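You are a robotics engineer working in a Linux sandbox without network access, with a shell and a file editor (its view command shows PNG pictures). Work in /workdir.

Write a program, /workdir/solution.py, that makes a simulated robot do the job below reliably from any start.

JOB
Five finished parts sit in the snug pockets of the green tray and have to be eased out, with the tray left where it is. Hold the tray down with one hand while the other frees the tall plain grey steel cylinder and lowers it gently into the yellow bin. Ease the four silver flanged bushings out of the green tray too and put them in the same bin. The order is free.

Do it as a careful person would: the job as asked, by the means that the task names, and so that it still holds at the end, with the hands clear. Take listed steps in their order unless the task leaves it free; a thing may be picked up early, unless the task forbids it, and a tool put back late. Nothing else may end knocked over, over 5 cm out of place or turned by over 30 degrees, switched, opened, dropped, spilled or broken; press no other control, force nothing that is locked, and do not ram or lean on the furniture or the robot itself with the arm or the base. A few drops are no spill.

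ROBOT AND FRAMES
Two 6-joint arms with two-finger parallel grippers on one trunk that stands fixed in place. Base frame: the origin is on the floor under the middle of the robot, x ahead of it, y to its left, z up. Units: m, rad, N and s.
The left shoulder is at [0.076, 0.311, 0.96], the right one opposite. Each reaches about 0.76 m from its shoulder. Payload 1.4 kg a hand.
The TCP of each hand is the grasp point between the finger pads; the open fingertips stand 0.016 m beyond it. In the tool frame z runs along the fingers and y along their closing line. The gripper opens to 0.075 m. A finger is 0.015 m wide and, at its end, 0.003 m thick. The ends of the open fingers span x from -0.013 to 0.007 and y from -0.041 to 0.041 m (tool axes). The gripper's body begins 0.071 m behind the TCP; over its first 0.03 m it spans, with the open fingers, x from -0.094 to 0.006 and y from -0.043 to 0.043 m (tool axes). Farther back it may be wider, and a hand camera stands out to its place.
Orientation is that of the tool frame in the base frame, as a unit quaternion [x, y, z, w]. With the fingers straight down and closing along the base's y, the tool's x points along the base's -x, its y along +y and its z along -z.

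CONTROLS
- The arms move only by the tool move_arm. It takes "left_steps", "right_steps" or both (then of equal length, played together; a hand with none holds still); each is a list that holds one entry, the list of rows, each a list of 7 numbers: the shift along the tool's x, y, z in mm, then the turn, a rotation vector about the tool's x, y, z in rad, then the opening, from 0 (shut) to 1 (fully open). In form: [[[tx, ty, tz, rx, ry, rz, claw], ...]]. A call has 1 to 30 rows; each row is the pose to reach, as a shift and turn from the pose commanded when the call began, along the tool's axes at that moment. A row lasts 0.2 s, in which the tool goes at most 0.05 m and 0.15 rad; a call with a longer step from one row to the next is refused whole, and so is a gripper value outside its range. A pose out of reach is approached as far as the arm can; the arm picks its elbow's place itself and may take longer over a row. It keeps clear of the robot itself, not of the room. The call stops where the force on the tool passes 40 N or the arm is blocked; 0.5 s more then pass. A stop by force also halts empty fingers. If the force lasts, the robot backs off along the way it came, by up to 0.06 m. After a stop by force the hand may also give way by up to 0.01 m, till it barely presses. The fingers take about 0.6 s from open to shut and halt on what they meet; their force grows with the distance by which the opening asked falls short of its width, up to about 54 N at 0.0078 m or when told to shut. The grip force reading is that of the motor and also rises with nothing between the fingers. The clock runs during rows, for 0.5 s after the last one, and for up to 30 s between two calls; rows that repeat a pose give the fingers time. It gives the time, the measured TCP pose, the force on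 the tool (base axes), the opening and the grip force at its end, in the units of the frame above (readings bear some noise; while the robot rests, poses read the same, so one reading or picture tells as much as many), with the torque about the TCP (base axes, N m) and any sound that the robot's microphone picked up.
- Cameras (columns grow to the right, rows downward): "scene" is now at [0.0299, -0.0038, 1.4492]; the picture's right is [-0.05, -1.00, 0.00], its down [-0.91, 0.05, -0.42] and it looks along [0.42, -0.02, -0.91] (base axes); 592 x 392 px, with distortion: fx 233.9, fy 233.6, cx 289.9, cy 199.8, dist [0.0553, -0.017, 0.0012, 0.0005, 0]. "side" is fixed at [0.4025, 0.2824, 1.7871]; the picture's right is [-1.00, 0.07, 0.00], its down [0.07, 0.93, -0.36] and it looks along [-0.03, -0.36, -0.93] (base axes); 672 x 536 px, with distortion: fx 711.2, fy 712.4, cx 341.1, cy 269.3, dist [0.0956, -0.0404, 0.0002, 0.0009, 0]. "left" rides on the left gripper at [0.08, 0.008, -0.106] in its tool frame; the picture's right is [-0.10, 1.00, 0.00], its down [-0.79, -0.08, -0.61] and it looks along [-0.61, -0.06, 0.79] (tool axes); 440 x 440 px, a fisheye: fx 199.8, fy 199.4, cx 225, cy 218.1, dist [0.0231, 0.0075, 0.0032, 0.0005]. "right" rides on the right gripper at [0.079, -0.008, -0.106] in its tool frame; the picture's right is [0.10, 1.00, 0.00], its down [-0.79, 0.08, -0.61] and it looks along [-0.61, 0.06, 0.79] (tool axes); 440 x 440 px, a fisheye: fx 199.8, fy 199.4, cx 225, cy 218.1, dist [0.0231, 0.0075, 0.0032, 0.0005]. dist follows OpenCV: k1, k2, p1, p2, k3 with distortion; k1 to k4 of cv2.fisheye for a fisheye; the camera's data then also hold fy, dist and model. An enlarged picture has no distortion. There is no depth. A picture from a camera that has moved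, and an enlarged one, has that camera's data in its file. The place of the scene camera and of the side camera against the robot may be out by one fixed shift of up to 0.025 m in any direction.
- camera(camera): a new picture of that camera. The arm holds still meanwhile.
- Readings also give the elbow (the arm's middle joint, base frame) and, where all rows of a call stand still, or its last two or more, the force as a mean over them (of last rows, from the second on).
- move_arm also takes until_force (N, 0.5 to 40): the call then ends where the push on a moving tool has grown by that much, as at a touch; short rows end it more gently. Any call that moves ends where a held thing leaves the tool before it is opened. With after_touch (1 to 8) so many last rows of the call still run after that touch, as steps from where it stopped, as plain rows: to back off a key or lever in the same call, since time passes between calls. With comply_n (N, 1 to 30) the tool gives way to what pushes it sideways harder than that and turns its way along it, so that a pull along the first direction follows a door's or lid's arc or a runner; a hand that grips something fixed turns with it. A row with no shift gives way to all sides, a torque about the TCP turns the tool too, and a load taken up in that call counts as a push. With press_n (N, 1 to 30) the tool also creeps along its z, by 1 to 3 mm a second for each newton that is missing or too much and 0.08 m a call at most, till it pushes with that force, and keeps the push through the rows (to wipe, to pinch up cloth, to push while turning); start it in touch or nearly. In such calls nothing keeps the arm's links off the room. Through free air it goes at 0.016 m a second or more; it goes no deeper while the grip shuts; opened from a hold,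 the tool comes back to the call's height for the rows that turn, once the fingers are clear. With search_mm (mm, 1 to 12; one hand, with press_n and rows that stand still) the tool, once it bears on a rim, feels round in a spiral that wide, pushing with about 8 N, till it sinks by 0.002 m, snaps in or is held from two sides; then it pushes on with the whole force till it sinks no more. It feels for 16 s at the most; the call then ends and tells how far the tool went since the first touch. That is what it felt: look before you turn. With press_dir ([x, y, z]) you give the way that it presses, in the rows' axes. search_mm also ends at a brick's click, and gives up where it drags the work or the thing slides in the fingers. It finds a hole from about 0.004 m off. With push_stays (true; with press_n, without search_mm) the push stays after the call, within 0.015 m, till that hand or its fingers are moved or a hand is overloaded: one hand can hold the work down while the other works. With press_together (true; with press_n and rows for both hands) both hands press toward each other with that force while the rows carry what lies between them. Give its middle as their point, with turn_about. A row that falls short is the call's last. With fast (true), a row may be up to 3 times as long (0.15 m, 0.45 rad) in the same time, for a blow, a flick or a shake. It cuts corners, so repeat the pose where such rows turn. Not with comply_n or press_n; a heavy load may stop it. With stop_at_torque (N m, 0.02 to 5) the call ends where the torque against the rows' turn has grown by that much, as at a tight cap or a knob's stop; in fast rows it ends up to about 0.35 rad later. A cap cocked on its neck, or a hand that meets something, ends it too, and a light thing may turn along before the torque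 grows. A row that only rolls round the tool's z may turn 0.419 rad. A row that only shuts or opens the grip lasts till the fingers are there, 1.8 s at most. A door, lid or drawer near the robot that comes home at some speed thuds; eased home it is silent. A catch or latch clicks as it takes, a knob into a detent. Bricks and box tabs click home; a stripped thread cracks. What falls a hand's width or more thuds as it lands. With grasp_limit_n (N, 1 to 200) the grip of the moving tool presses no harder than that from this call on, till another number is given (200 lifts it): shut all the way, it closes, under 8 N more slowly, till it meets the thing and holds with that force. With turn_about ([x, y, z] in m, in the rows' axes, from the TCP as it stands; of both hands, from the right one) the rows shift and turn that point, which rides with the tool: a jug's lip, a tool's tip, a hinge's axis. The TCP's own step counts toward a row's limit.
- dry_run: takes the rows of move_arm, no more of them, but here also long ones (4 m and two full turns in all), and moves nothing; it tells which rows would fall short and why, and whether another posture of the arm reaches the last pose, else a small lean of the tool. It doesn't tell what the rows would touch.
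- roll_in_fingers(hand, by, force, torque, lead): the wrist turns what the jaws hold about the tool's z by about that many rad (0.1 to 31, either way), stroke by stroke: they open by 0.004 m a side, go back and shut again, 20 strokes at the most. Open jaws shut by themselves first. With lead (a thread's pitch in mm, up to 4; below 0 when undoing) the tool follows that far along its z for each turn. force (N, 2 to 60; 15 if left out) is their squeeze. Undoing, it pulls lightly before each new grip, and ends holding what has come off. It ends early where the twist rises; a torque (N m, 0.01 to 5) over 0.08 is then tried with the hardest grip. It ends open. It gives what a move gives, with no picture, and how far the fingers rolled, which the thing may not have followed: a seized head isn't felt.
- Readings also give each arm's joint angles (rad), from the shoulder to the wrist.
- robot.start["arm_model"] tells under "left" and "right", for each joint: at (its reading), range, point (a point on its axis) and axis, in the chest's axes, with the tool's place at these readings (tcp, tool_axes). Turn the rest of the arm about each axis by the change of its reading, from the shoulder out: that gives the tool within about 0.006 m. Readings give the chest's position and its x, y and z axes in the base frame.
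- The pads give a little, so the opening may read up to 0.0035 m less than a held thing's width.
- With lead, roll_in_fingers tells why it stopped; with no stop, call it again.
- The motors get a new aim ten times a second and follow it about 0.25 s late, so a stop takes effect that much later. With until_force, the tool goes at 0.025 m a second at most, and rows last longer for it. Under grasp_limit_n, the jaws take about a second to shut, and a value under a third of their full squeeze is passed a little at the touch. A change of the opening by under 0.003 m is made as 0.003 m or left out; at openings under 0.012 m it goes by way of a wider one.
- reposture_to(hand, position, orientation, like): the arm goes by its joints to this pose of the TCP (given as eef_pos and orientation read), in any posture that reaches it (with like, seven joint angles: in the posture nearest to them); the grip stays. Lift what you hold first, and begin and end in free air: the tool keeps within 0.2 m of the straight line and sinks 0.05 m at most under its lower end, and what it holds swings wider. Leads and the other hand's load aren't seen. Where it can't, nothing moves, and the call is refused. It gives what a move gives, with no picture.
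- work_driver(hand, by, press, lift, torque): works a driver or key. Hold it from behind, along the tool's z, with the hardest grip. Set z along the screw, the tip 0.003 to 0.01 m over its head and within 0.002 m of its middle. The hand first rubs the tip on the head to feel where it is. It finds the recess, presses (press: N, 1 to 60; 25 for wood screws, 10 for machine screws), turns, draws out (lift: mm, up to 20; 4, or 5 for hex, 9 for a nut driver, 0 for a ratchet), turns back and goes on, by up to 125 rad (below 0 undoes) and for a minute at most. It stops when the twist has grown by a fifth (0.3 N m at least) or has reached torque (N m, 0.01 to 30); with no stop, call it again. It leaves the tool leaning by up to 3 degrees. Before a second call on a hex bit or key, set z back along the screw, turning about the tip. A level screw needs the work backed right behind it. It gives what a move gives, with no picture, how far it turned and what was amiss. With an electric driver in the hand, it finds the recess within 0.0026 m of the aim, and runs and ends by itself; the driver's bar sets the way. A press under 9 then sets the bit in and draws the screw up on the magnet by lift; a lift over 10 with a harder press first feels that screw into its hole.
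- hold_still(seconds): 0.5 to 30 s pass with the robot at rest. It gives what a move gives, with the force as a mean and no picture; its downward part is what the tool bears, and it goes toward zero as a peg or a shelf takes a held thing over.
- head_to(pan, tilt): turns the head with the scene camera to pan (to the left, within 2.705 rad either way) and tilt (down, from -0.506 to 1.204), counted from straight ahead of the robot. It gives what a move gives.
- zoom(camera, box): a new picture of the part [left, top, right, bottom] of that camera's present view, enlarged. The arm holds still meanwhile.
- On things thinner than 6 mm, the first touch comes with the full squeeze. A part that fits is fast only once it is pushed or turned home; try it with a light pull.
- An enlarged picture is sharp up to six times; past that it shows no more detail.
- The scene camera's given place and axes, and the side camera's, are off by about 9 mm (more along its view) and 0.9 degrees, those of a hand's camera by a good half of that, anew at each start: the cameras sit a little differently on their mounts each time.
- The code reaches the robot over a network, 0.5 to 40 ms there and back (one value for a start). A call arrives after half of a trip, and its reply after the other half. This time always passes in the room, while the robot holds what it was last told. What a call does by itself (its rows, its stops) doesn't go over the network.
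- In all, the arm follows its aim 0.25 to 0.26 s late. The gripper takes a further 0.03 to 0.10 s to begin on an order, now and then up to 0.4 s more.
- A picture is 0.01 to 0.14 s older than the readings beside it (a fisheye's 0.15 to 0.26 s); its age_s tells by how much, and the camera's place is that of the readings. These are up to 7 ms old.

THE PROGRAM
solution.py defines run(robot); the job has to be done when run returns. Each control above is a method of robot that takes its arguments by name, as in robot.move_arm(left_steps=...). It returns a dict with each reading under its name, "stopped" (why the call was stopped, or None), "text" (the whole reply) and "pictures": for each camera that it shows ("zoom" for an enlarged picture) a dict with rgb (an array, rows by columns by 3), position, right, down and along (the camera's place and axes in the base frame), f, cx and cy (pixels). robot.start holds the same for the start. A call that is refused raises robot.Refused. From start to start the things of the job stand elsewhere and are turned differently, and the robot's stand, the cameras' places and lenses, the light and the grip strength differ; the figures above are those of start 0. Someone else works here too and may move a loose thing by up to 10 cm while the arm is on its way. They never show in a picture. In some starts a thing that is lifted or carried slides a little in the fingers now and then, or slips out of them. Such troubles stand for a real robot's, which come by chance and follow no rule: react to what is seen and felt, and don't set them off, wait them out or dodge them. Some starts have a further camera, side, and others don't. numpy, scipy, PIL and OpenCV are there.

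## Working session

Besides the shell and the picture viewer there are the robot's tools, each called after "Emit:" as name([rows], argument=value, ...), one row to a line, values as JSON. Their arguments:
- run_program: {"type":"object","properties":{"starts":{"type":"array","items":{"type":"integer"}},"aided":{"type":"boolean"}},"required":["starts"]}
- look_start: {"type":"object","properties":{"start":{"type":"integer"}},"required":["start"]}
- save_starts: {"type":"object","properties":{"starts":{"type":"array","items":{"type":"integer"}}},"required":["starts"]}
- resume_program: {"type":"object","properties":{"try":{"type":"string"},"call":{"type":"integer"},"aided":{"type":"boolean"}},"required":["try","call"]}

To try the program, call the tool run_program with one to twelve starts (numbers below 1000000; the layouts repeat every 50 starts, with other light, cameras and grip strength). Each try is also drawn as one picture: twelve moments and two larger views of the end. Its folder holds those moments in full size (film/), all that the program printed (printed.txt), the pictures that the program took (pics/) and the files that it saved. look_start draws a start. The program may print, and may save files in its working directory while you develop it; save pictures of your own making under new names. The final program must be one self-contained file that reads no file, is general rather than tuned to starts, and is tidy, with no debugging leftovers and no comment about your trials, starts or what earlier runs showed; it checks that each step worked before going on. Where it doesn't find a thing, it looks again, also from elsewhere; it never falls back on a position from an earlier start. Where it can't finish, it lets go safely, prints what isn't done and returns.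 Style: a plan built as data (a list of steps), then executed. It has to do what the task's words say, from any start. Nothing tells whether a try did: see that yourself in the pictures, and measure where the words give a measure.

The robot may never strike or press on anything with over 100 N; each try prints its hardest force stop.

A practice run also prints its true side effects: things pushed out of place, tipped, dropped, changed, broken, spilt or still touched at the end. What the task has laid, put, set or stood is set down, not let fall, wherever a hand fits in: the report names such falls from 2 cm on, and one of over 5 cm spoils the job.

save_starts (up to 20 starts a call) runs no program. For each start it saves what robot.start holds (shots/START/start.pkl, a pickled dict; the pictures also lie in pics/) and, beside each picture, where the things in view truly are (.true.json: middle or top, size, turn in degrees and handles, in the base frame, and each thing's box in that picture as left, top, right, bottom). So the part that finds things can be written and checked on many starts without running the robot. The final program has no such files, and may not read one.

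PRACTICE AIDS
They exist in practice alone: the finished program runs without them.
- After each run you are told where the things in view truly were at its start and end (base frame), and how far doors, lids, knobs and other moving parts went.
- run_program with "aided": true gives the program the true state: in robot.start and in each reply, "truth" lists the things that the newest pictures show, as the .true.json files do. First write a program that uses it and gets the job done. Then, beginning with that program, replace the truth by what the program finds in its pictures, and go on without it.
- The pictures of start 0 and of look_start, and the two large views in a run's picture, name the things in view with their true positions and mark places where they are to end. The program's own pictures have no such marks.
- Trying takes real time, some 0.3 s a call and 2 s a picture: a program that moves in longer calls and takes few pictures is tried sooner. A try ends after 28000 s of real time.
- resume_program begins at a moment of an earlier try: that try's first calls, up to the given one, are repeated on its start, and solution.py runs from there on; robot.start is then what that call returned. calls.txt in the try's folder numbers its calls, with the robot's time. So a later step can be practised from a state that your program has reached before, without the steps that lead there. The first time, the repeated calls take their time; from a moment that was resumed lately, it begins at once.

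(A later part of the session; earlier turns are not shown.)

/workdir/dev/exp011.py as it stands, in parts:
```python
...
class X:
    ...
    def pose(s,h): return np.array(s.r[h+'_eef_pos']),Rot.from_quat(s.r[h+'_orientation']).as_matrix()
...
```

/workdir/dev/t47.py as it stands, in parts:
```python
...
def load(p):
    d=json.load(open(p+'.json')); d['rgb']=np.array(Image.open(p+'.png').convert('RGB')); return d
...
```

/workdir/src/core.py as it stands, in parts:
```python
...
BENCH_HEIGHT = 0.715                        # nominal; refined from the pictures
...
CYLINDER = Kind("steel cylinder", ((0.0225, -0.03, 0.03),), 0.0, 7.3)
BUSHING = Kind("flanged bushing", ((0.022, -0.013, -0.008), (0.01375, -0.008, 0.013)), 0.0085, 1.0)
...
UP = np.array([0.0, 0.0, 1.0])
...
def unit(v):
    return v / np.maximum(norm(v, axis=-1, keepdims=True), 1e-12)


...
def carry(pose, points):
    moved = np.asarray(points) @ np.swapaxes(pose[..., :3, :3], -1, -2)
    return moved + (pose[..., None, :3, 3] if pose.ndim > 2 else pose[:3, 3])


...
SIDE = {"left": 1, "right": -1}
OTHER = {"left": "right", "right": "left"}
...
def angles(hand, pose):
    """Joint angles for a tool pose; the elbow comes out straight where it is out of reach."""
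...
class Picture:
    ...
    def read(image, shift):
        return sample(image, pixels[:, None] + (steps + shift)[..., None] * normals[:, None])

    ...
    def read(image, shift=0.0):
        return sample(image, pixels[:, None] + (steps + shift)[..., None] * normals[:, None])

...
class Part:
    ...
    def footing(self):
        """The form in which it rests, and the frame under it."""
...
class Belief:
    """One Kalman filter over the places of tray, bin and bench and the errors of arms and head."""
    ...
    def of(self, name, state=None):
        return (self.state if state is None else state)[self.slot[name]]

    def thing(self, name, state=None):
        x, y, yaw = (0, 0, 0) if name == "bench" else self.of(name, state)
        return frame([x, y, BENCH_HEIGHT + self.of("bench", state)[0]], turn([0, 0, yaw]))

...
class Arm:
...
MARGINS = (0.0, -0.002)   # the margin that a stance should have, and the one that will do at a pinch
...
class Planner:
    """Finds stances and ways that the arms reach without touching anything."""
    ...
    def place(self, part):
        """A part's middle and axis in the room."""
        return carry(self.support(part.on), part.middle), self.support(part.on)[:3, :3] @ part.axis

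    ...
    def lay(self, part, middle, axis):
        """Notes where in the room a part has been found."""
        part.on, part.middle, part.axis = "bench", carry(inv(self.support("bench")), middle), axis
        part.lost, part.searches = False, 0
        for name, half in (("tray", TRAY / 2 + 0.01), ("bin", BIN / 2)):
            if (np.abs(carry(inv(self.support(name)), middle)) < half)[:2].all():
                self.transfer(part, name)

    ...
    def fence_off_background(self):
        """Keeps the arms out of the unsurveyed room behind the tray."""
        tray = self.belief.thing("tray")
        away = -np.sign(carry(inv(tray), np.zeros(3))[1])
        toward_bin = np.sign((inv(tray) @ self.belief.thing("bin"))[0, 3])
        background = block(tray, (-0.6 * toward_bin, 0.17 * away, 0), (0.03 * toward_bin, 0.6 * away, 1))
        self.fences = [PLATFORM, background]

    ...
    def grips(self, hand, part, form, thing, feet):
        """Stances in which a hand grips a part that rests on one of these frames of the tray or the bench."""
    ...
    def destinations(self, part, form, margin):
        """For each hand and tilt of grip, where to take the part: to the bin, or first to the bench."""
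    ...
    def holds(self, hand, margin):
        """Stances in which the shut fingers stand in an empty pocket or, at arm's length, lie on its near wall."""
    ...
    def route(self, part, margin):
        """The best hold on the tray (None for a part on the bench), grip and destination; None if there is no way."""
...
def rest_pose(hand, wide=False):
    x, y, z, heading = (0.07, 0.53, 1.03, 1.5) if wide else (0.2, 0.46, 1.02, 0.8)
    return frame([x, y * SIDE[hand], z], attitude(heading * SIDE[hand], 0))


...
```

```bash
cd /workdir; sed -n 720,748p solution.py; sed -n 845,1232p solution.py
```

```text
# ------------------------------------------------------------------ what the robot believes

@dataclass(eq=False)
class Part:
    kind: Kind
    on: str               # "tray", "bin", "bench", or the hand that holds it
    middle: np.ndarray    # in the frame of that, like the axis
    axis: np.ndarray
    seated: bool = True   # it has not left its pocket
    lost: bool = False    # it is not known to be where it last was
    searches: int = 0     # made for it in vain

    @property
    def missing(self):
        return self.searches >= 2

    def footing(self):
        """The form in which it rests, and the frame under it."""
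        rise = self.axis[2]
        if abs(rise) > 0.64:
            form = FLANGE_UP if rise < 0 and self.kind is BUSHING else UPRIGHT[self.kind]
            up = self.axis * np.sign(rise)
            lean = unit(np.cross(UP, up)) * np.arccos(min(up[2], 1))
            return form, frame(self.middle - up * form.height / 2, turn(lean))
        radius, low, high = self.kind.drums[0]
        up = unit(UP - rise * self.axis)
        axes = np.stack([self.axis, np.cross(up, self.axis), up], -1)
        return LYING[self.kind], frame(self.middle + self.axis * (low + high) / 2 - up * radius, axes)

    """A step did not work out."""


# A tool pose for work at a spot, both in the frame of a thing. The hand comes down from rise above
# it, with its fingers that far open; margin is the least by which it clears things and its own limits.
Stance = namedtuple("Stance", "hand thing form rise opening load spot pose tilt cost margin", defaults=[0.0])
TILTS = np.radians([-20, -10, 0, 10, 20, 30, 40, 48, 55])
PRESS = 6.0               # N with which the tray is held down
MARGINS = (0.0, -0.002)   # the margin that a stance should have, and the one that will do at a pinch
RELAY_COST, NO_ROOM = 5.0, 12.0
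BIN_SPOTS = lattice(np.arange(-2, 3) * 0.0205, np.linspace(-0.084, 0.076, 11), [FLOOR])
PLATFORM = block(frame(), (-0.2, -0.47, 0.82), (0.16, 0.47, 0.885), margin=0.008)
LEVER = np.array([0.5, 0.5, 0.35, 0.24, 0.17, 0.08])   # m that the hand goes for a radian of each joint


def cheapest(stances, key):
    best = {}
    for stance in stances:
        if key(stance) not in best or stance.cost < best[key(stance)].cost:
            best[key(stance)] = stance
    return best


def fields(stances, *names):
    return [np.array([getattr(stance, name) for stance in stances]) for name in names]


def grasp(stance):
    return stance.hand, stance.tilt


def spot_of(stance):
    return tuple(stance.spot)


def crowding(apart, form, neighbour):
    """Cost of two parts resting so far apart; only the flanges of bushings may overlap."""
    overlap = form.radius + neighbour.radius + 0.005 - apart
    cost = 300 * overlap.clip(0) + 0.5 * np.exp(overlap.clip(max=0) / 0.006)
    return np.where(overlap > 0.0085 * (form is neighbour is UPRIGHT[BUSHING]), NO_ROOM, cost)


@functools.cache
def packings(count):
    """The sets of spots on which so many bushings fit into the bin, and the crowding of each set."""
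    pairs = crowding(cdist(BIN_SPOTS, BIN_SPOTS), UPRIGHT[BUSHING], UPRIGHT[BUSHING])
    sets, costs = np.zeros((1, 0), int), np.zeros(1)
    for _ in range(count):
        costs = costs[:, None] + pairs[sets].sum(1)
        row, more = np.nonzero((costs < NO_ROOM) & (np.arange(len(pairs)) > sets.max(1, initial=-1)[:, None]))
        sets, costs = np.c_[sets[row], more], costs[row, more]
    return sets, costs


def grip_pose(form, heading, tilt, sideways=0.0):
    """The tool's pose in the frame under a part."""
    axes = turn(vec(np.cos(heading) * sideways, np.sin(heading) * sideways, 0)) @ attitude(heading, tilt)
    return frame(vec(0, 0, form.tips + 0.009 * np.cos(tilt) + 0.008 * np.sin(tilt)) - axes @ PINCH, axes)


def stretch(a, b):
    return np.linspace(a, b, 2 + int(norm((b - a) * LEVER) / 0.01))


def explore(ends, targets, free):
    """Some free trail of joint angles between two ends, by growing a tree from each toward the targets; or None."""
    def grow(tree, target):
        trail = tree[norm(([known[-1] for known in tree] - target) * LEVER, axis=1).argmin()]
        line = stretch(trail[-1], target)
        while len(line) > 1 and not (clear := free(stretch(line[0], line[-1]))).all():
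            line = line[:max(1, min(clear.argmin(), len(line)) - 1)]
        tree.append(trail + [line[-1]])
        return np.array_equal(line[-1], target)

    trees = [[[end]] for end in ends]
    for target, (first, second) in itertools.product([ends[0], *targets], (trees, trees[::-1])):
        grow(first, target)
        if grow(second, first[-1][-1]):
            return trees[0][-1] + trees[1][-1][-2::-1]
    return None


def shortest(nodes, lengths, free):
    """The corners of the shortest free way from the first node to the second."""
    @functools.cache
    def passable(a, b):
        return free(stretch(nodes[a], nodes[b])).all()

    while (onward := dijkstra(lengths, indices=1, return_predecessors=True)[1])[0] >= 0:
        trail = [0]
        while trail[-1] != 1:
            trail.append(onward[trail[-1]])
        blocked = [(a, b) for a, b in itertools.pairwise(trail) if not passable(a, b)]
        if not blocked:
            return nodes[trail[1:]]
        for a, b in blocked:
            lengths[a, b] = lengths[b, a] = 0
    raise Setback("every way is blocked")


class Planner:
    """Finds stances and ways that the arms reach without touching anything."""

    def __init__(self, belief, arms, parts):
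        self.belief, self.arms, self.parts = belief, arms, parts
        self.fences, self.shunned, self.dice = [PLATFORM], [], np.random.default_rng(0)
        self.bench_spots = np.zeros((0, 3))

    def waiting(self):
        return [part for part in self.parts if part.on != "bin" and not part.missing]

    def support(self, name):
        return self.belief.tool(name, self.arms[name].joints) if name in SIDE else self.belief.thing(name)

    def place(self, part):
        """A part's middle and axis in the room."""
        return carry(self.support(part.on), part.middle), self.support(part.on)[:3, :3] @ part.axis

    def transfer(self, part, on):
        middle, axis = self.place(part)
        part.on, part.middle, part.axis = on, carry(inv(self.support(on)), middle), axis @ self.support(on)[:3, :3]

    def lay(self, part, middle, axis):
        """Notes where in the room a part has been found."""
        part.on, part.middle, part.axis = "bench", carry(inv(self.support("bench")), middle), axis
        part.lost, part.searches = False, 0
        for name, half in (("tray", TRAY / 2 + 0.01), ("bin", BIN / 2)):
            if (np.abs(carry(inv(self.support(name)), middle)) < half)[:2].all():
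                self.transfer(part, name)

    def envelopes(self, part, margin=0.0):
        """Upright cylinders round the drums of a part."""
        middle, axis = self.place(part)
        level, upright = norm(axis[:2]), abs(axis[2])
        for radius, low, high in part.kind.drums:
            length = (high - low) / 2
            half = UP * (length * upright + radius * level)
            yield block(frame(middle + axis * (low + length)), -half, half, margin + 0.003,
                        min(radius + length * level, math.hypot(radius, length)))

    def fence_off_background(self):
        """Keeps the arms out of the unsurveyed room behind the tray."""
        tray = self.belief.thing("tray")
        away = -np.sign(carry(inv(tray), np.zeros(3))[1])
        toward_bin = np.sign((inv(tray) @ self.belief.thing("bin"))[0, 3])
        background = block(tray, (-0.6 * toward_bin, 0.17 * away, 0), (0.03 * toward_bin, 0.6 * away, 1))
        self.fences = [PLATFORM, background]

    def solids(self, without=None, margin=0.0, walls=True):
        tray, box = self.belief.thing("tray"), self.belief.thing("bin")
        out = [block(self.belief.thing("bench"), (-2, -2, -1), (2, 2, 0))] + self.fences
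        x, y, z = TRAY * [0.5, 0.5, 1]
        if walls:
            lines = PITCH * np.arange(-2, 3)
            out += [block(tray, (at - WALL / 2, -y, 0), (at + WALL / 2, y, z), margin) for at in lines]
            out += [block(tray, (-x, at - WALL / 2, 0), (x, at + WALL / 2, z), margin) for at in lines[1:-1]]
        out += [block(box, low, high) for low, high in BIN_WALLS]
        resting = [part for part in self.parts if part is not without and part.on not in SIDE and not part.missing]
        return out + [solid for part in resting for solid in self.envelopes(part, margin)]

    def room(self, hand, q, gap, solids, laden=False, other=False):
        """Clearance of each row of joint angles from each solid and, last, from the other arm."""
        centres, radii = self.belief.balls(hand, q, gap)
        radii = radii + 0.006 * (radii > 0.011)
        part = self.arms[hand].part
        if laden and part:
            form = UPRIGHT[part.kind]
            centres = np.concatenate([centres, carry(self.belief.tool(hand, np.atleast_2d(q)), [part.middle])], 1)
            radii = np.r_[radii, math.hypot(form.radius, form.height / 2)]
        gaps = [(distance(solid, centres) - radii).min(1) for solid in solids]
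        if other:
            partner = self.arms[OTHER[hand]]
            gaps.append(self.apart(centres, radii, *self.belief.balls(OTHER[hand], partner.joints, partner.gap)))
        return np.array(gaps).T

    @staticmethod
    def apart(centres, radii, other_centres, other_radii):
        between = cdist(centres.reshape(-1, 3), other_centres.reshape(-1, 3)) - np.tile(other_radii, len(other_centres))
        return (between.min(1).reshape(centres.shape[:2]) - radii).min(1) - 0.006

    def descent(self, stance):
        """Joint angles from above a stance down to it."""
        pose = self.belief.thing(stance.thing) @ stance.pose
        return np.array([self.belief.joints(stance.hand, raised(pose, height))
                         for height in np.linspace(stance.rise, 0, 2 + int(stance.rise / 0.06))])

    def rank(self, batch, solids):
        """The stances of a batch (a Stance of arrays) that the hand can come down to, best first."""
        q = self.descent(batch)
        play = np.minimum(q - JOINT_LOW, JOINT_HIGH - q).min(0)
        costs = batch.cost + np.exp(-play.clip(0) / 0.15).sum(1) + 0.3 * q[-1, :, 4] ** 2 + 0.1 * q[-1, :, 5] ** 2
        margins = (play * [0.1, 0.1, 0.04, 0.1, 0.1, 0.1]).min(1)
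        keep = np.flatnonzero(margins > MARGINS[-1])
        room = np.full((len(keep), 1), np.inf)
        for level in q[::-1]:
            room = np.minimum(room, self.room(batch.hand, level[keep], batch.opening, solids))
            clear = room.min(1) > MARGINS[-1]
            keep, room = keep[clear], room[clear]
        lead = batch.load * compliance(batch.hand, q[-1, keep])[1]
        costs = costs[keep] + np.exp(-room / 0.006).sum(1) + 8 * (lead / MOST_LEAD) ** 6
        margins = np.min([margins[keep], room.min(1), (MOST_LEAD - lead) / 2], axis=0)
        poses = batch.pose[keep]
        if batch.thing != "bin":
            to_bin = inv(self.belief.thing("bin")) @ self.belief.thing(batch.thing)
            for height in (0.025, batch.rise):
                eyes = (to_bin @ raised(poses, height) @ self.arms[batch.hand].mount)[:, :3, 3]
                costs += hits_bin(eyes, carry(to_bin, batch.spot[keep]), beyond=False)
        for failed in self.shunned:
            if (failed.hand, failed.thing) == (batch.hand, batch.thing):
                costs += 3 * (norm((poses - failed.pose)[:, :3] * [1, 1, 1, 15], axis=(1, 2)) < 0.5)
        return [Stance(*batch[:6], batch.spot[keep[i]], poses[i], batch.tilt[keep[i]], costs[i], margins[i])
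                for i in np.argsort(costs)]

    def bearing(self, hand, thing, spots):
        """Heading from the arm's base to each spot, in the thing's frame."""
        away = spots - carry(inv(self.belief.thing(thing)), arm_base(hand))
        return np.arctan2(away[..., 1], away[..., 0])

    def grips(self, hand, part, form, thing, feet):
        """Stances in which a hand grips a part that rests on one of these frames of the tray or the bench."""
        if form.lying:
            index, heading, tilt, sideways = lattice(range(len(feet)), [0, np.pi], TILTS, np.linspace(-0.6, 0.6, 7)).T
        else:
            index, heading, tilt, sideways = lattice(range(len(feet)), np.radians(range(-110, 111, 10)), TILTS, [0]).T
        feet = feet[index.astype(int)]
        spots = feet[:, :3, 3]
        heading = heading + (0 if form.lying else self.bearing(hand, thing, spots))
        poses = feet @ grip_pose(form, heading, tilt, sideways)
        costs = 1.5 * np.arccos(-poses[:, 2, 2].clip(-1, 1)) ** 2 + 5 * poses[:, 2, 1] ** 2
        opening = FULL_OPENING if thing == "bench" else form.opening + 0.008 * (not part.seated)
        batch = Stance(hand, thing, form, 0.065, opening, part.kind.weight, spots, poses, tilt, costs)
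        return self.rank(batch, self.solids(part))

    def bin_crowding(self, form):
        return sum((crowding(norm((BIN_SPOTS - part.middle)[:, :2], axis=1), form, part.footing()[0])
                    for part in self.parts if part.on == "bin"), np.zeros(len(BIN_SPOTS)))

    def free_tops(self):
        """The tops of the parts that stand in the bin with nothing on them and room for a bushing under its rim."""
        tops = [part.middle + UP * UPRIGHT[part.kind].height / 2 for part in self.parts
                if part.on == "bin" and not part.footing()[0].lying]
        return [top for top in tops if top[2] + UPRIGHT[BUSHING].height < BIN[2]
                and not any(other[2] > top[2] and norm((other - top)[:2]) < 0.025 for other in tops)]

    def bin_stances(self, hand, kind, form):
        """Stances over the free spots of the bin's floor and over its parts, some of them leaning sideways."""
        spots = np.vstack([BIN_SPOTS[self.bin_crowding(form) < NO_ROOM], *self.free_tops() * (kind is BUSHING)])
        spots = spots[(np.abs(spots) + form.radius + 0.007 < BIN / 2)[:, :2].all(1)]
        leans = [0] if form is UPRIGHT[CYLINDER] else [-0.36, -0.18, 0, 0.18, 0.36]
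        index, heading, tilt, sideways = lattice(range(len(spots)), np.radians(range(0, 360, 15)), TILTS, leans).T
        spots = spots[index.astype(int)]
        poses = frame(spots + vec(0, 0, 0.02 * np.abs(sideways))) @ grip_pose(form, heading, tilt, sideways)
        batch = Stance(hand, "bin", form, BIN[2] + 0.02, form.opening, kind.weight, spots, poses, tilt, 0)
        return self.rank(batch, self.solids())

    def touchdowns(self, stances, tilt):
        """The best of these stances, shifted so that a part gripped at this tilt settles on the spot when let go."""
        form = stances[0].form
        spots, poses, costs = fields(stances, "spot", "pose", "cost")
        feet = poses @ inv(grip_pose(form, 0, tilt))
        up = feet[:, :3, 2]
        lean = np.arcsin(np.abs(feet[:, 2, 0])) if form.lying else np.arccos(up[:, 2].clip(-1, 1))
        foot = spots + form.radius * (unit(up * [1, 1, 0]) * (1 - np.cos(lean))[:, None] + vec(0, 0, np.sin(lean)))
        head = carry(self.belief.thing("bin"), foot + 0.7 * form.height * up)
        solids = self.solids()
        fits = (lean < form.lean) & (np.min([distance(solid, head) for solid in solids], axis=0) > 0.52 * form.width)
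        extra = np.where(spots[:, 2] > FLOOR, 30, 6) * (lean / form.lean) ** 2
        best = np.flatnonzero(fits)[np.argsort((costs + extra)[fits])[:150]]
        poses = frame(foot - feet[:, :3, 3]) @ poses
        batch = stances[0]._replace(spot=spots[best], pose=poses[best], tilt=tilt + 0 * best, cost=extra[best])
        return self.rank(batch, solids)

    def awkwardness(self, hand, part, tilts):
        """How ill these tilts suit the grips that a hand has on a part."""
        form, foot = part.footing()
        options = {grip.tilt for grip in self.grips(hand, part, form, part.on, foot[None]) if grip.margin > 0}
        return (12 * (tilts[:, None] - list(options)) ** 2).min(1, initial=RELAY_COST + 2)

    def packing_costs(self, form, waiting):
        """For each spot of the bin, how crowded it is and how much a part there hinders those that wait."""
        later, box = UPRIGHT[BUSHING], self.belief.thing("bin")
        columns = [block(box, spot, spot + UP * form.height, 0.005, form.width / 2) for spot in BIN_SPOTS]
        costs = np.full((len(BIN_SPOTS),) * 2, NO_ROOM)
        for hand in SIDE:
            stances = [s for s in self.bin_stances(hand, BUSHING, later) if s.margin > 0.002]
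            if stances and waiting:
                spots, poses, tilts, own = fields(stances, "spot", "pose", "tilt", "cost")
                room = self.room(hand, self.belief.joints(hand, box @ poses), later.opening, columns)
                awkwardness = np.mean([self.awkwardness(hand, part, tilts) for part in waiting], 0)
                own = own + 12 * poses[:, 2, 1] ** 2 + awkwardness
                np.minimum.at(costs, cdist(spots, BIN_SPOTS).argmin(1), own[:, None] + NO_ROOM * (room < 0))
        costs += self.bin_crowding(later)[:, None] + crowding(cdist(BIN_SPOTS, BIN_SPOTS), form, later)
        sets, among = packings(len(waiting))
        totals = np.array([(column[sets].sum(1) + among).min() for column in costs.clip(max=NO_ROOM).T])
        return dict(zip(map(tuple, BIN_SPOTS), totals - totals.min() + self.bin_crowding(form)))

    def bin_goals(self, part, form):
        """Stances in the bin for each hand and tilt of grip."""
        def packed(stances):
            return [s._replace(cost=s.cost + packing.get(spot_of(s), NO_ROOM * s.spot[2] / 0.03)) for s in stances]

        packing = self.packing_costs(form, [other for other in self.waiting() if other is not part])
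        goals = []
        for hand in SIDE:
            stances = packed(self.bin_stances(hand, part.kind, form))
            goals += [goal for tilt in TILTS if stances for goal in packed(self.touchdowns(stances, tilt))]
        return goals

    def bench_stances(self, part, form):
        """Stances of both hands over the free spots of the bench and the crossings of the tray's walls."""
        def clear(spots, solids):
            gaps = [distance(solid, carry(bench, spots)) for solid in solids]
            return spots[np.min(gaps, axis=0, initial=1) + np.zeros(len(spots)) > form.radius + 0.018]

        bench, tray, box = map(self.belief.thing, ("bench", "tray", "bin"))
        spots = clear(self.bench_spots, [block(tray, -TRAY / 2, TRAY / 2), block(box, -BIN / 2, BIN / 2)])
        if not form.lying:
            spots = np.vstack([spots, carry(inv(bench) @ tray, lattice([-PITCH, 0, PITCH], [0], TRAY[2:]))])
        neighbours = [other for other in self.waiting() if other is not part]
        spots = clear(spots, [solid for other in neighbours for solid in self.envelopes(other)])
        turns = turn(vec(0, 0, np.radians(range(0, 180 if form.lying else 1, 30))))
        feet = frame(spots[:, None], turns).reshape(-1, 4, 4)
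        return [stance for hand in SIDE for stance in self.grips(hand, part, form, "bench", feet)]

    def destinations(self, part, form, margin):
        """For each hand and tilt of grip, where to take the part: to the bin, or first to the bench."""
        in_bin, on_bench = self.bin_goals(part, form), self.bench_stances(part, form)
        sure = cheapest([s for s in in_bin if s.margin > margin + 0.003], grasp)
        onward = cheapest([s._replace(cost=s.cost + sure[grasp(s)].cost) for s in on_bench
                           if s.margin > margin + 0.005 and grasp(s) in sure], spot_of)
        relays = [s._replace(cost=s.cost + onward[spot_of(s)].cost + RELAY_COST + 3 * (s.spot[2] > FLOOR))
                  for s in on_bench if spot_of(s) in onward]
        return cheapest([s for s in in_bin + relays if s.margin > margin], grasp)

    def holds(self, hand, margin):
        """Stances in which the shut fingers stand in an empty pocket or, at arm's length, lie on its near wall."""
        taken = [part.middle[:2] for part in self.parts if part.on == "tray"]
        spots = POCKETS[cdist(POCKETS[:, :2], taken).min(1) > 0.04]
        tilts, rolls = np.radians([0, 15, 25, 35, 45, 52, 58, 65]), np.radians([-90, -50, 0, 50, 90])
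        index, heading, tilt, roll = lattice(range(len(spots)), np.radians(range(-180, 180, 10)), tilts, rolls).T
        spots, costs = spots[index.astype(int)], 1.5 * tilt ** 2 + 2 * (np.abs(heading) > 1.3)
        heading = heading + self.bearing(hand, "tray", spots)
        axes, ahead = attitude(heading, tilt, roll), vec(np.cos(heading), np.sin(heading), 0)
        on_floor = spots + 0.006 * ahead * np.tan(tilt)[:, None]
        on_wall = spots - 0.018 * ahead / np.abs(ahead).max(1, keepdims=True) + UP * (TRAY[2] - FLOOR - 0.004)
        holds = []
        for tips, extra, walls in ((on_floor, 0, True), (on_wall, np.where(tilt > 0.85, 3, np.inf), False)):
            poses = frame(tips - axes @ FINGERTIP, axes)
            batch = Stance(hand, "tray", None, 0.06, 0.0, PRESS, spots, poses, tilt, costs + extra)
            holds += [hold for hold in self.rank(batch, self.solids(margin=0.005, walls=walls))
                      if hold.margin > margin and hold.cost < np.inf]
        if holds and self.arms[hand].load < 0:
            holds.append(self.arms[hand].stance._replace(cost=min(hold.cost for hold in holds) - 1.5))
        return holds

    def hold_beside(self, grip, holds):
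        """The best of these holds that leaves room for the gripping hand, or None."""
        hand = OTHER[grip.hand]
        q = self.belief.joints(hand, self.belief.thing("tray") @ np.array([hold.pose for hold in holds]))
        gripping = self.belief.balls(grip.hand, self.descent(grip), 0.06)
        room = self.apart(*self.belief.balls(hand, q, 0.0), *gripping) - 0.012
        costs = np.where(room > 0, [hold.cost for hold in holds] + 2 * np.exp(-np.abs(room) / 0.012), np.inf)
        return holds[costs.argmin()]._replace(cost=costs.min()) if np.isfinite(costs.min()) else None

    def route(self, part, margin):
        """The best hold on the tray (None for a part on the bench), grip and destination; None if there is no way."""
        form, foot = part.footing()
        goals = self.destinations(part, form, margin)
        options = []
        for hand in SIDE:
            grips = [grip for grip in self.grips(hand, part, form, part.on, foot[None])
                     if grip.margin > margin and grasp(grip) in goals]
            grips.sort(key=lambda grip: grip.cost + goals[grasp(grip)].cost)
            holds = self.holds(OTHER[hand], margin) if grips and part.on == "tray" else []
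            least = min((hold.cost for hold in holds), default=0)
            for grip in grips:
                goal = goals[grasp(grip)]
                if any(option[0] < grip.cost + goal.cost + least for option in options):
                    break
                hold = self.hold_beside(grip, holds) if holds else None
                if hold or part.on != "tray":
                    options.append((grip.cost + goal.cost + (hold.cost if hold else 0), hold, grip, goal))
        return min(options, key=lambda option: option[0])[1:] if options else None

    def crowded(self, stance):
        """Whether the other arm, as it stands, is in the way of a stance."""
        return self.room(stance.hand, self.descent(stance), stance.opening, [], laden=True, other=True).min() < 0.02
```

```bash
cd /workdir; awk '{print}' runs/060_start426/calls.txt | sed -n 84,116p; echo; sed -n 185,216p runs/060_start419/calls.txt; cat src/debug.py | head -80; cat src/snap.py; cat src/drops.py | head -70
```

```text
84 163.9 s move_arm
85 166.3 s move_arm
86 166.3 s camera
87 167.6 s move_arm
88 169.7 s move_arm
89 170.9 s move_arm
90 172.2 s move_arm
91 176.4 s move_arm
92 176.4 s zoom
93 187.3 s move_arm
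94 191.6 s move_arm
95 191.7 s zoom
96 191.9 s camera
97 193.2 s move_arm
98 195.6 s move_arm
99 196.3 s reposture_to
100 197.1 s reposture_to
101 198.6 s move_arm
102 202.2 s move_arm
103 205.8 s move_arm
104 209.3 s move_arm
105 210.4 s move_arm
106 211.8 s move_arm
107 215.6 s move_arm
108 220.3 s move_arm
109 220.4 s zoom
110 220.6 s zoom
111 227.6 s move_arm
112 231.7 s move_arm
113 235.4 s move_arm
114 235.4 s camera
115 235.7 s zoom
116 239.7 s move_arm

185 339.4 s move_arm
186 339.4 s camera
187 342.0 s move_arm
188 342.0 s camera
189 344.3 s move_arm
190 345.9 s move_arm
191 346.6 s reposture_to
192 347.4 s reposture_to
193 349.1 s move_arm
194 352.3 s move_arm
195 355.4 s move_arm
196 359.8 s move_arm
197 361.1 s move_arm
198 362.4 s move_arm
199 366.1 s move_arm
200 371.3 s move_arm
201 371.3 s zoom
202 371.6 s zoom
203 379.2 s move_arm
204 383.8 s move_arm
205 388.1 s move_arm
206 388.1 s camera
207 388.8 s zoom
208 393.4 s move_arm
209 397.7 s move_arm
210 398.8 s move_arm
211 403.3 s move_arm
212 403.3 s camera
213 404.1 s zoom
214 408.5 s move_arm
215 421.0 s move_arm
216 425.4 s move_arm


# ---- DEBUG
import pickle, time, traceback, copy
np.set_printoptions(precision=1, suppress=True, linewidth=220)
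LOG, CALLS, SEEN = [], [], []
def D(*a): LOG.append(f"{len(CALLS):3d} " + " ".join(str(x) for x in a))
def wrap(cls, name):
    def deco(f):
        old = getattr(cls, name); setattr(cls, name, lambda self, *a, **k: f(old, self, *a, **k))
    return deco
@wrap(Body, "call")
def _(old, s, control, **k):
    r = old(s, control, **k); CALLS.append((control, "", k, r))
    if r.get("stopped") or any("reach" in x for x in r) or "sound" in r["text"] or "heard" in r["text"]: D("!!", r["text"][:1500] if r.get("stopped") else [(a, b) for a, b in r.items() if not a.startswith(("left_", "right_", "text", "pict", "chest", "head", "truth"))])
    if "truth" in r and control in ("camera", "zoom"):
        now = {}
        for t in r["truth"]:
            if t["name"] in ("steel blank", "flanged bushing", "parts bin") or t["name"] == "pocket tray" and t["size"][1] > .1:
                key = (t["name"][:3], tuple(t["centre"]), t.get("yaw") if t["name"][0] == "p" else None, t.get("tilt"))
                if key not in s.__dict__.setdefault("_t", set()): s._t.add(key); D("   TRUTH", key)
    return r
@wrap(Body, "slide")
def _(old, s, hand, pose, pace, **k):
    old(s, hand, pose, pace, **k); r = CALLS[-1][3]
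    D("  slide", hand, "z %.1f" % ((pose[2, 3] - s.belief.thing("bench")[2, 3]) * 1000), "err", (s.tool(hand)[:3, 3] - pose[:3, 3]) * 1000, "defl", ((angles(hand, s.arms[hand].aim) - s.arms[hand].joints) * 1000).round(), "F", r[hand + "_contact_force"], "gap", s.arms[hand].gap)
@wrap(Body, "travel")
def _(old, s, hand, q, **k):
    old(s, hand, q, **k); D(" travel", hand, "t", CALLS[-1][3]["t"], "err", (s.tool(hand)[:3, 3] - s.belief.tool(hand, q)[:3, 3]) * 1000, "gap", s.arms[hand].gap)
@wrap(Belief, "learn")
def _(old, s, picture, name, sighting, **k):
    c0 = inv(s.thing(name)) @ s.camera(picture); t0 = s.thing(name); ok = old(s, picture, name, sighting, **k); c1 = inv(s.thing(name)) @ s.camera(picture)
    m = inv(picture.mount) if picture.mount is not None else np.eye(4)
    D("   learn", picture.camera, name, ok, sighting.matched, "%.2f" % sighting.share, "news", ((inv(sighting.pose) @ m)[:3, 3] - (c0 @ m)[:3, 3]) * 1000, "left", ((inv(sighting.pose) @ m)[:3, 3] - (c1 @ m)[:3, 3]) * 1000, "thing", (s.thing(name)[:3, 3] - t0[:3, 3]) * 1000)
    return ok
@wrap(Body, "observe")
def _(old, s, picture, name, *a, **k):
    e = s.expected(picture, name); ok = old(s, picture, name, *a, **k)
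    if not ok: D("   NOT SEEN", picture.camera, name)
    SEEN.append(dict(call=picture.n, name=name, ok=ok, before=e, after=s.expected(picture, name), screens=picture.screens, world=s.belief.camera(picture), mount=picture.mount, bench=s.belief.thing("bench"),
                     parts=[(p.kind.name, p.on, *s.planner.place(p)) for p in s.parts]))
    return ok
@wrap(Body, "picture")
def _(old, s, *a, **k):
    p = old(s, *a, **k); p.n = len(CALLS); return p
@wrap(Planner, "route")
def _(old, s, part, *a):
    t0 = time.process_time(); out = old(s, part, *a)
    D("ROUTE", part.kind.name, part.on, *[f"| {x.hand} {x.thing} {x.spot * 1000} tilt {np.degrees(x.tilt):.0f} side {np.degrees(x.pose[2, 1]):.0f} cost {x.cost:.1f}" for x in out or [] if x], "%.1fs" % (time.process_time() - t0))
    return out
@wrap(Worker, "release")
def _(old, s, x):
    p = s.arms[x.hand].part; old(s, x)
    D("PUT", p.kind.name, f"{x.hand} {x.thing} {x.spot * 1000} tilt {np.degrees(x.tilt):.0f} lean {np.degrees(np.arccos(min(1, (x.pose @ inv(grip_pose(x.form, 0, x.tilt)))[2, 2]))):.0f} cost {x.cost:.1f} margin {x.margin * 1000:.1f} believed", p.middle * 1000)
@wrap(Worker, "touch_down")
def _(old, s, x):
    h = old(s, x); D("  TOUCH %.1f" % (h * 1000)); return h
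LOC = []
_refine = refine_part
def refine_part(views, *a):
    out = _refine(views, *a); D("   refine", len(views), "%.2f" % out[0], out[1] * 1000, (out[2] * 100).round())
    if not LOC or LOC[-1]["views"][-1][0] != views[-1][0].n:
        s = WORKER[0]; LOC.append(dict(views=[(p.n, c, p.screens) for p, c in views], kind=a[0].name, tray=s.belief.thing("tray"), bin=s.belief.thing("bin"), parts=[(p.kind.name, p.on, *s.planner.place(p), p.lost) for p in s.parts]))
    return out
WORKER = []
@wrap(Body, "__init__")
def _(old, s, r): old(s, r); WORKER.append(s)
@wrap(Planner, "lay")
def _(old, s, p, m, a): old(s, p, m, a); D("FOUND", p.kind.name, p.on, m * 1000, p.middle * 1000, "tilt %.0f" % np.degrees(np.arccos(a[2])), "tray", s.belief.thing("tray")[:3, 3] * 1000)
_init = Setback.__init__
def _i(s, *a): D("SETBACK", *a); _init(s, *a)
Setback.__init__ = _i
_run = run
def run(robot):
    try: _run(robot)
    except Exception: D(traceback.format_exc()); print(traceback.format_exc()[-200:])
    open("dbg.txt", "w").write("\n".join(LOG) + "\n"); pickle.dump((robot.start, CALLS), open("log.pkl", "wb")); pickle.dump(SEEN, open("seen.pkl", "wb")); pickle.dump(LOC, open("loc.pkl", "wb")); pickle.dump(SNAPS, open("snaps.pkl", "wb"))

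def snapshot(s):
    S = lambda x: x and tuple(tuple(v) if i == 2 and v else v for i, v in enumerate(x))
    return copy.deepcopy(dict(state=s.belief.state, cover=s.belief.cover, spots=s.planner.bench_spots,
        parts=[(p.kind.name, p.on, p.middle, p.axis, p.seated, p.lost) for p in s.parts],
        arms={h: dict(vars(a), part=a.part and s.parts.index(a.part) + 1, grip=S(a.grip), stance=S(a.stance)) for h, a in s.arms.items()}))
def restore(robot, d):
    s = Worker.__new__(Worker); s.robot, s.belief = robot, Belief(); s.belief.state, s.belief.cover = d["state"], d["cover"]; WORKER.append(s)
    s.parts = [Part(CYLINDER if p[0][0] == "s" else BUSHING, *p[1:]) for p in d["parts"]]
    forms = [*UPRIGHT.values(), *LYING.values(), FLANGE_UP]
    S = lambda x: x and Stance(*x)._replace(form=x[2] and min(forms, key=lambda f: norm(np.array(f, float)[:5] - np.array(x[2], float)[:5])))
    s.arms = {h: Arm(**dict(a, part=a["part"] and s.parts[a["part"] - 1], grip=S(a["grip"]), stance=S(a["stance"]))) for h, a in d["arms"].items()}
    s.planner = Planner(s.belief, s.arms, s.parts); s.planner.bench_spots = d["spots"]; s.planner.fence_off_background()
    s.attempted, s.surveyed, s.finger_views, s.tray_views = None, True, {h: [0] * 3 for h in SIDE}, []; s.overview = s.picture("scene"); return s
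SNAPS = []
@wrap(Body, "call")
def _(old, s, *a, **k): SNAPS.append(snapshot(s)); return old(s, *a, **k)

DICE = np.random.default_rng(); DROPS = {}
@wrap(Worker, "pick")
def _(old, s, part, x):
    old(s, part, x); DROPS[part] = n = DROPS.get(part, 0) + 1
    if n == 1 or n == 2 and DICE.random() < .3:
        h = x.hand; d = DICE.normal(0, .012 if DICE.random() < .5 else .03, 3) * [1, 1, 0]
        T = frame(d) @ s.tool(h)
        if s.planner.room(h, s.belief.joints(h, T), .06, s.planner.solids(), True, True).min() > .005 and in_range(s.belief.joints(h, T)): s.slide(h, T, STEADY)
        D("INJECT"); s.set_fingers(h, x.form.opening, 3); s.slide(h, raised(s.tool(h), .03), STEADY); s.set_fingers(h, 0.0, 3)
```

```bash
cd /workdir; sed -n 749,842p solution.py; grep -n -B1 -A14 "^Kind\b\|^Form\b" solution.py | head -70; grep -n "^TRAY\|^BIN\|^PITCH\|^POCKETS\|^FLOOR\|^PINCH\|^FINGERTIP" solution.py; cat runs/060_start423/pics/508_zoom.json; ls -d runs/*_start{23,73,123,173,223,273,323,373}; ls runs/*_start{23,73,123,173,223,273,323,373}/snaps.pkl; nproc
```

```text
class Belief:
    """One Kalman filter over the places of tray, bin and bench and the errors of arms and head."""

    ARM = [0.015] * 3 + [0.03] * 3 + [0.003] * 3      # joint offsets and a shift
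    SPREAD = {"left": ARM, "right": ARM, "scene": [0.018] * 3 + [0.015] * 3,
              "tray": [0.3, 0.3, 1.0], "bin": [0.3, 0.3, 1.0], "bench": [0.005]}

    def __init__(self):
        ends = np.cumsum([len(s) for s in self.SPREAD.values()])
        self.slot = {name: slice(end - len(s), end) for (name, s), end in zip(self.SPREAD.items(), ends)}
        self.state, self.cover, self.moved = np.zeros(ends[-1]), None, set()
        self.doubt_all()

    def of(self, name, state=None):
        return (self.state if state is None else state)[self.slot[name]]

    def thing(self, name, state=None):
        x, y, yaw = (0, 0, 0) if name == "bench" else self.of(name, state)
        return frame([x, y, BENCH_HEIGHT + self.of("bench", state)[0]], turn([0, 0, yaw]))

    def tool(self, hand, q, state=None):
        error = self.of(hand, state)
        return frame(error[6:]) @ chain(hand, q + error[:6])[0]

    def joints(self, hand, pose):
        error = self.of(hand)
        return angles(hand, frame(-error[6:]) @ pose) - error[:6]

    def balls(self, hand, q, gap):
        error = self.of(hand)
        centres, radii = arm_balls(hand, np.atleast_2d(q) + error[:6], gap)
        return centres + error[6:], radii

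    def camera(self, picture, state=None):
        if picture.camera == "scene":
            return picture.pose @ nudge(self.of("scene", state))
        return self.tool(picture.camera, picture.joints, state) @ picture.mount

    def doubt(self, name, spread):
        self.cover[self.slot[name], self.slot[name]] += np.diag(np.square(spread))

    def doubt_all(self):
        self.cover = np.diag(np.concatenate(list(self.SPREAD.values())) ** 2)

    def put(self, name, pose):
        """Forgets where a thing was and starts afresh from this pose."""
        self.of(name)[:] = pose[0, 3], pose[1, 3], np.arctan2(pose[1, 0], pose[0, 0])
        self.doubt(name, self.SPREAD[name])

    def learn(self, picture, name, sighting, gate=np.inf):
        """Takes in a thing's pose in a camera's frame, unless it is more surprising than the gate."""
        def miss(state):
            return offset(sighting.pose, inv(self.camera(picture, state)) @ self.thing(name, state))

        state = self.state
        for _ in range(2):
            here = miss(state)
            slope = np.array([miss(state + step) - here for step in np.eye(len(state)) * 1e-5]).T / 1e-5
            news = slope @ (state - self.state) - here
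            weight = inv(slope @ self.cover @ slope.T + sighting.cover)
            gain = self.cover @ slope.T @ weight
            state = self.state + gain @ news
        if news @ weight @ news > gate:
            return False
        cover = self.cover - gain @ slope @ self.cover
        self.state, self.cover = state, (cover + cover.T) / 2
        return True

    def learn_moved(self, picture, name, sighting):
        """Takes in a sighting of a thing at a new place, provided that it stands on the bench there."""
        state, cover = self.state.copy(), self.cover.copy()
        self.put(name, self.camera(picture) @ sighting.pose)
        if self.learn(picture, name, sighting, gate=40):
            self.moved.add(name)
            return True
        self.state, self.cover = state, cover
        return False


@dataclass
class Arm:
    joints: np.ndarray = None    # as read
    gap: float = FULL_OPENING    # as read
    aim: np.ndarray = None       # the pose last commanded
    opening: float = FULL_OPENING
    mount: np.ndarray = None     # the camera in the tool's frame
    load: float = 0.0            # downward force on the fingers; below zero while they press
    part: Part = None
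    grip: "Stance" = None        # in which it took that part
    stance: "Stance" = None      # where it last came down, till it has risen again


# ------------------------------------------------------------------ choosing poses and ways
39-# A part as drums (radius, foot, top) about its axis, counted from its middle.
40:Kind = namedtuple("Kind", "name drums bore weight")
41-CYLINDER = Kind("steel cylinder", ((0.0225, -0.03, 0.03),), 0.0, 7.3)
42-BUSHING = Kind("flanged bushing", ((0.022, -0.013, -0.008), (0.01375, -0.008, 0.013)), 0.0085, 1.0)
43-
44-# How a part is handled as it stands or lies. radius, height: of the room it takes; width: where
45-# it is gripped; tips: height of the fingertips over its foot; lean: the most at set-down.
46:Form = namedtuple("Form", "radius height width opening tips lean lying")
47-UPRIGHT = {CYLINDER: Form(0.0225, 0.060, 0.045, 0.060, 0.030, 0.2, False),
48-           BUSHING: Form(0.022, 0.026, 0.0275, 0.037, 0.011, 0.72, False)}
49-LYING = {CYLINDER: Form(0.035, 0.045, 0.045, 0.056, 0.013, 0.2, True),
50-         BUSHING: Form(0.026, 0.042, 0.044, 0.053, 0.011, 0.72, True)}
51-FLANGE_UP = Form(0.022, 0.026, 0.044, 0.053, 0.013, 0.4, False)
52-
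53-# ------------------------------------------------------------------ geometry
54-
55-UP = np.array([0.0, 0.0, 1.0])
56-DOWNWARD = np.diag([-1.0, 1.0, -1.0])
57-ABOUT_TURN = np.diag([-1.0, -1.0, 1.0, 1.0])
58-
59-
60-def unit(v):
27:TRAY = np.array([0.205, 0.104, 0.016])      # its frame: x lengthwise, origin on the bench
28:BIN = np.array([0.150, 0.235, 0.125])       # its frame: the low wall is at -y
29:PITCH, WALL, FLOOR = 0.0505, 0.003, 0.004
30:POCKETS = np.array([[(i - 1.5) * PITCH, (j - 0.5) * PITCH, FLOOR] for i in range(4) for j in range(2)])
31:BIN_RIM, BIN_FOOT, BIN_NOTCH = np.array([   # a corner of each
33:BIN_WALLS = np.array([                      # opposite corners of the walls, the corner posts and the lip
138:FINGERTIP = np.array([0.004, 0.0, 0.016])
139:PINCH = np.array([-0.001, 0.0, 0.007])
377:TRAY_RIDGES = along_lines(
392:TRAY_FACES = ConvexHull(TOP + BASE).equations
393:TRAY_EDGES = along_lines([*loop(TOP), *loop(BASE), *zip(TOP, BASE)], 0.006)
396:BIN_FACES = ConvexHull(RIM + FOOT).equations
397:BIN_EDGES = along_lines([*itertools.pairwise(RIM + NOTCH), *loop(FOOT),
855:BIN_SPOTS = lattice(np.arange(-2, 3) * 0.0205, np.linspace(-0.084, 0.076, 11), [FLOOR])
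{"position": [0.0391, -0.0042, 1.4565], "right": [-0.0499, -0.9988, 0.0], "down": [-0.8667, 0.0433, -0.4969], "along": [0.4963, -0.0248, -0.8678], "f": 699.1, "cx": 385.6, "cy": 193.3, "age_s": 0.019}runs/018_start23
runs/019_start23
runs/023_start23
runs/024_start23
runs/038_start323
runs/042_start373
runs/038_start323/snaps.pkl
2ls: cannot access 'runs/*_start73': No such file or directory
ls: cannot access 'runs/*_start123': No such file or directory
ls: cannot access 'runs/*_start173': No such file or directory
ls: cannot access 'runs/*_start223': No such file or directory
ls: cannot access 'runs/*_start273': No such file or directory
ls: cannot access 'runs/*_start23/snaps.pkl': No such file or directory
ls: cannot access 'runs/*_start73/snaps.pkl': No such file or directory
ls: cannot access 'runs/*_start123/snaps.pkl': No such file or directory
ls: cannot access 'runs/*_start173/snaps.pkl': No such file or directory
ls: cannot access 'runs/*_start223/snaps.pkl': No such file or directory
ls: cannot access 'runs/*_start273/snaps.pkl': No such file or directory
ls: cannot access 'runs/*_start373/snaps.pkl': No such file or directory
```

View /workdir/runs/060_start423/pics/508_zoom.png

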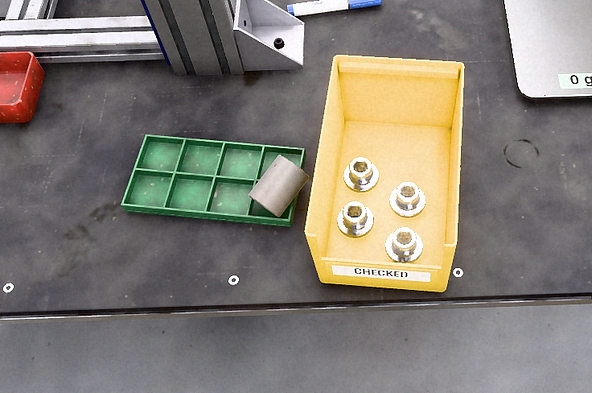

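```bash
cd /workdir/dev; cat > t60.py <<'E'
import sys,types,numpy as np,json,time
from PIL import Image
m=types.ModuleType('sol'); sys.modules['sol']=m; exec(open('/workdir/src/core.py').read(),m.__dict__); globals().update({k:v for k,v in m.__dict__.items() if not k.startswith('__')})
import pickle
snap=pickle.load(open('/workdir/runs/038_start323/snaps.pkl','rb'))[60]
def setup(mid,axis,kind=CYLINDER,binned=False,tray=(0.512,0.210,None),box=(0.477,-0.003,None)):
    b=Belief()
    b.of('tray')[:]=tray; b.of('bin')[:]=box
    arms={h:Arm(joints=angles(h,rest_pose(h)),mount=snap['arms'][h]['mount']) for h in SIDE}
    parts=[Part(kind,'bench',np.zeros(3),UP,seated=False)]
    pl=Planner(b,arms,parts); pl.fence_off_background(); pl.bench_spots=snap['spots']
    for p in snap['parts'][1:]: parts.append(Part(BUSHING,'tray',p[2],UP))
    if binned:
        for p,s in zip(parts[1:],[(0.448,-0.04),(0.51,0.032),(0.472,-0.023),(0.412,-0.016)]):
            p.on='bin'; p.middle=carry(inv(b.thing('bin')),np.r_[s,0.732]); p.seated=False
    pl.lay(parts[0],np.array(mid),unit(np.array(axis,float)))
    return pl,parts[0]
if __name__=='__main__':
    d=json.load(open('/workdir/runs/060_start423/pics/508_zoom.json'))
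    def back(u,v,z):
        r=np.array(d['right'])*(u-d['cx'])/d['f']+np.array(d['down'])*(v-d['cy'])/d['f']+d['along']; p=np.array(d['position']); return p+r*(z-p[2])/r[2]
    a,c=back(122,204,.731),back(291,220,.731); ty=np.arctan2(*(a-c)[1::-1]); print('tray',a,c,np.degrees(ty))
    a,c=back(333,56,.84),back(464,62,.84); by=np.arctan2(*(c-a)[1::-1]); print('bin',a,c,np.degrees(by))
    a,c=back(262,206,.749),back(295,166,.749); ax=unit(c-a); print('cyl',a,c,ax)
    b=Belief(); b.state=snap['state']; print(b.of('tray'),b.of('bin'),BENCH_HEIGHT,[p[2] for p in snap['parts']])
    if np.cos(ty-b.of('tray')[2])<0: ty+=np.pi
    print(ty,by)
    for binned in (0,1):
      for rise in (0,.25):
        pl,part=setup((0.483,0.128,0.749),ax+rise*UP,binned=binned,tray=(0.512,0.210,ty),box=(0.477,-0.003,by))
        form,foot=part.footing(); print('binned',binned,'rise',rise,part.on,part.middle,carry(inv(pl.belief.thing('bin')),pl.place(part)[0]))
        for margin in MARGINS[1:]:
            goals=pl.destinations(part,form,margin); print(' goals',[(h,round(np.degrees(t)),g.thing) for (h,t),g in goals.items()])
            for h in SIDE:
                g=pl.grips(h,part,form,part.on,foot[None]); print(' ',h,'grips',[(round(np.degrees(s.tilt)),round(s.pose[2,1],2),round(s.margin*1000,1)) for s in g],'holds',len(pl.holds(OTHER[h],margin)))
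            print(' route',bool(pl.route(part,margin)))
E
time python t60.py
```

```text
tray [0.45501265 0.28790977 0.731     ] [0.42358163 0.08743732 0.731     ] 81.08943607840769
bin [0.57560438 0.0292943  0.84      ] [ 0.55928582 -0.119577    0.84      ] -96.25551522390651
cyl [0.43397235 0.11890929 0.749     ] [0.48659473 0.08165175 0.749     ] [ 8.16146275e-01 -5.77845358e-01  1.72189914e-15]
[0.51562157 0.20559114 1.56786729] [ 0.4733014  -0.00381152 -1.69198366] 0.715 [array([-0.07575,  0.02525,  0.034  ]), array([-0.02525, -0.02525,  0.017  ]), array([ 0.02525, -0.02525,  0.017  ]), array([0.02525, 0.02525, 0.017  ]), array([ 0.07575, -0.02525,  0.017  ])]
1.4152776481536928 -1.6799756638606955
binned 0 rise 0 tray [-0.08550225  0.01594882  0.034     ] [-0.13087378 -0.00830982  0.034     ]
 goals [('left', -20, 'bin'), ('left', -10, 'bin'), ('left', 0, 'bin'), ('left', 10, 'bin'), ('left', 20, 'bin'), ('left', 30, 'bin'), ('left', 40, 'bin'), ('left', 48, 'bin'), ('left', 55, 'bin'), ('right', -20, 'bin'), ('right', -10, 'bin'), ('right', 0, 'bin'), ('right', 10, 'bin'), ('right', 20, 'bin'), ('right', 30, 'bin'), ('right', 40, 'bin'), ('right', 48, 'bin'), ('right', 55, 'bin')]
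  left grips [(40, np.float64(-0.2), np.float64(3.4)), (48, np.float64(-0.2), np.float64(3.3)), (30, np.float64(-0.39), np.float64(0.5)), (20, np.float64(-0.39), np.float64(1.6)), (55, np.float64(-0.2), np.float64(3.3)), (40, np.float64(-0.39), np.float64(-0.7)), (55, np.float64(0.0), np.float64(1.8)), (48, np.float64(-0.39), np.float64(-1.6)), (30, np.float64(-0.56), np.float64(-0.7)), (40, np.float64(-0.56), np.float64(0.3)), (48, np.float64(-0.56), np.float64(0.3)), (55, np.float64(-0.56), np.float64(-0.6))] holds 10
  right grips [] holds 599
 route False
binned 0 rise 0.25 tray [-0.08550225  0.01594882  0.034     ] [-0.13087378 -0.00830982  0.034     ]
 goals [('left', -20, 'bin'), ('left', -10, 'bin'), ('left', 0, 'bin'), ('left', 10, 'bin'), ('left', 20, 'bin'), ('left', 30, 'bin'), ('left', 40, 'bin'), ('left', 48, 'bin'), ('left', 55, 'bin'), ('right', -20, 'bin'), ('right', -10, 'bin'), ('right', 0, 'bin'), ('right', 10, 'bin'), ('right', 20, 'bin'), ('right', 30, 'bin'), ('right', 40, 'bin'), ('right', 48, 'bin'), ('right', 55, 'bin')]
  left grips [(30, np.float64(-0.19), np.float64(3.2)), (20, np.float64(-0.19), np.float64(1.0)), (40, np.float64(-0.19), np.float64(3.7)), (40, np.float64(0.0), np.float64(1.5)), (10, np.float64(-0.38), np.float64(-1.5)), (40, np.float64(-0.38), np.float64(-2.0)), (20, np.float64(-0.55), np.float64(-1.6))] holds 8
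  right grips [] holds 568
 route False
binned 1 rise 0 tray [-0.08550225  0.01594882  0.034     ] [-0.13087378 -0.00830982  0.034     ]
 goals [('left', 30, 'bin'), ('left', 40, 'bin'), ('left', 48, 'bin'), ('left', 55, 'bin'), ('right', 0, 'bin'), ('right', 10, 'bin'), ('right', 20, 'bin'), ('right', 30, 'bin'), ('right', 40, 'bin'), ('right', 48, 'bin'), ('right', 55, 'bin'), ('left', -20, 'bench'), ('left', -10, 'bench'), ('left', 20, 'bench'), ('left', 10, 'bench'), ('left', 0, 'bench')]
  left grips [(40, np.float64(-0.2), np.float64(3.4)), (48, np.float64(-0.2), np.float64(3.3)), (30, np.float64(-0.39), np.float64(0.5)), (20, np.float64(-0.39), np.float64(1.6)), (55, np.float64(-0.2), np.float64(3.3)), (40, np.float64(-0.39), np.float64(-0.7)), (55, np.float64(0.0), np.float64(1.8)), (48, np.float64(-0.39), np.float64(-1.6)), (30, np.float64(-0.56), np.float64(-0.7)), (40, np.float64(-0.56), np.float64(0.3)), (48, np.float64(-0.56), np.float64(0.3)), (55, np.float64(-0.56), np.float64(-0.6))] holds 29
  right grips [] holds 2111
 route False
binned 1 rise 0.25 tray [-0.08550225  0.01594882  0.034     ] [-0.13087378 -0.00830982  0.034     ]
 goals [('left', 30, 'bin'), ('left', 40, 'bin'), ('left', 48, 'bin'), ('left', 55, 'bin'), ('right', 0, 'bin'), ('right', 10, 'bin'), ('right', 20, 'bin'), ('right', 30, 'bin'), ('right', 40, 'bin'), ('right', 48, 'bin'), ('right', 55, 'bin'), ('left', -20, 'bench'), ('left', -10, 'bench'), ('left', 20, 'bench'), ('left', 10, 'bench'), ('left', 0, 'bench')]
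  left grips [(30, np.float64(-0.19), np.float64(3.2)), (20, np.float64(-0.19), np.float64(1.0)), (40, np.float64(-0.19), np.float64(3.7)), (40, np.float64(0.0), np.float64(1.5)), (10, np.float64(-0.38), np.float64(-1.5)), (40, np.float64(-0.38), np.float64(-2.0)), (20, np.float64(-0.55), np.float64(-1.6))] holds 22
  right grips [] holds 1990
 route False
real	0m39.091s
user	0m37.546s
sys	0m1.327s
```

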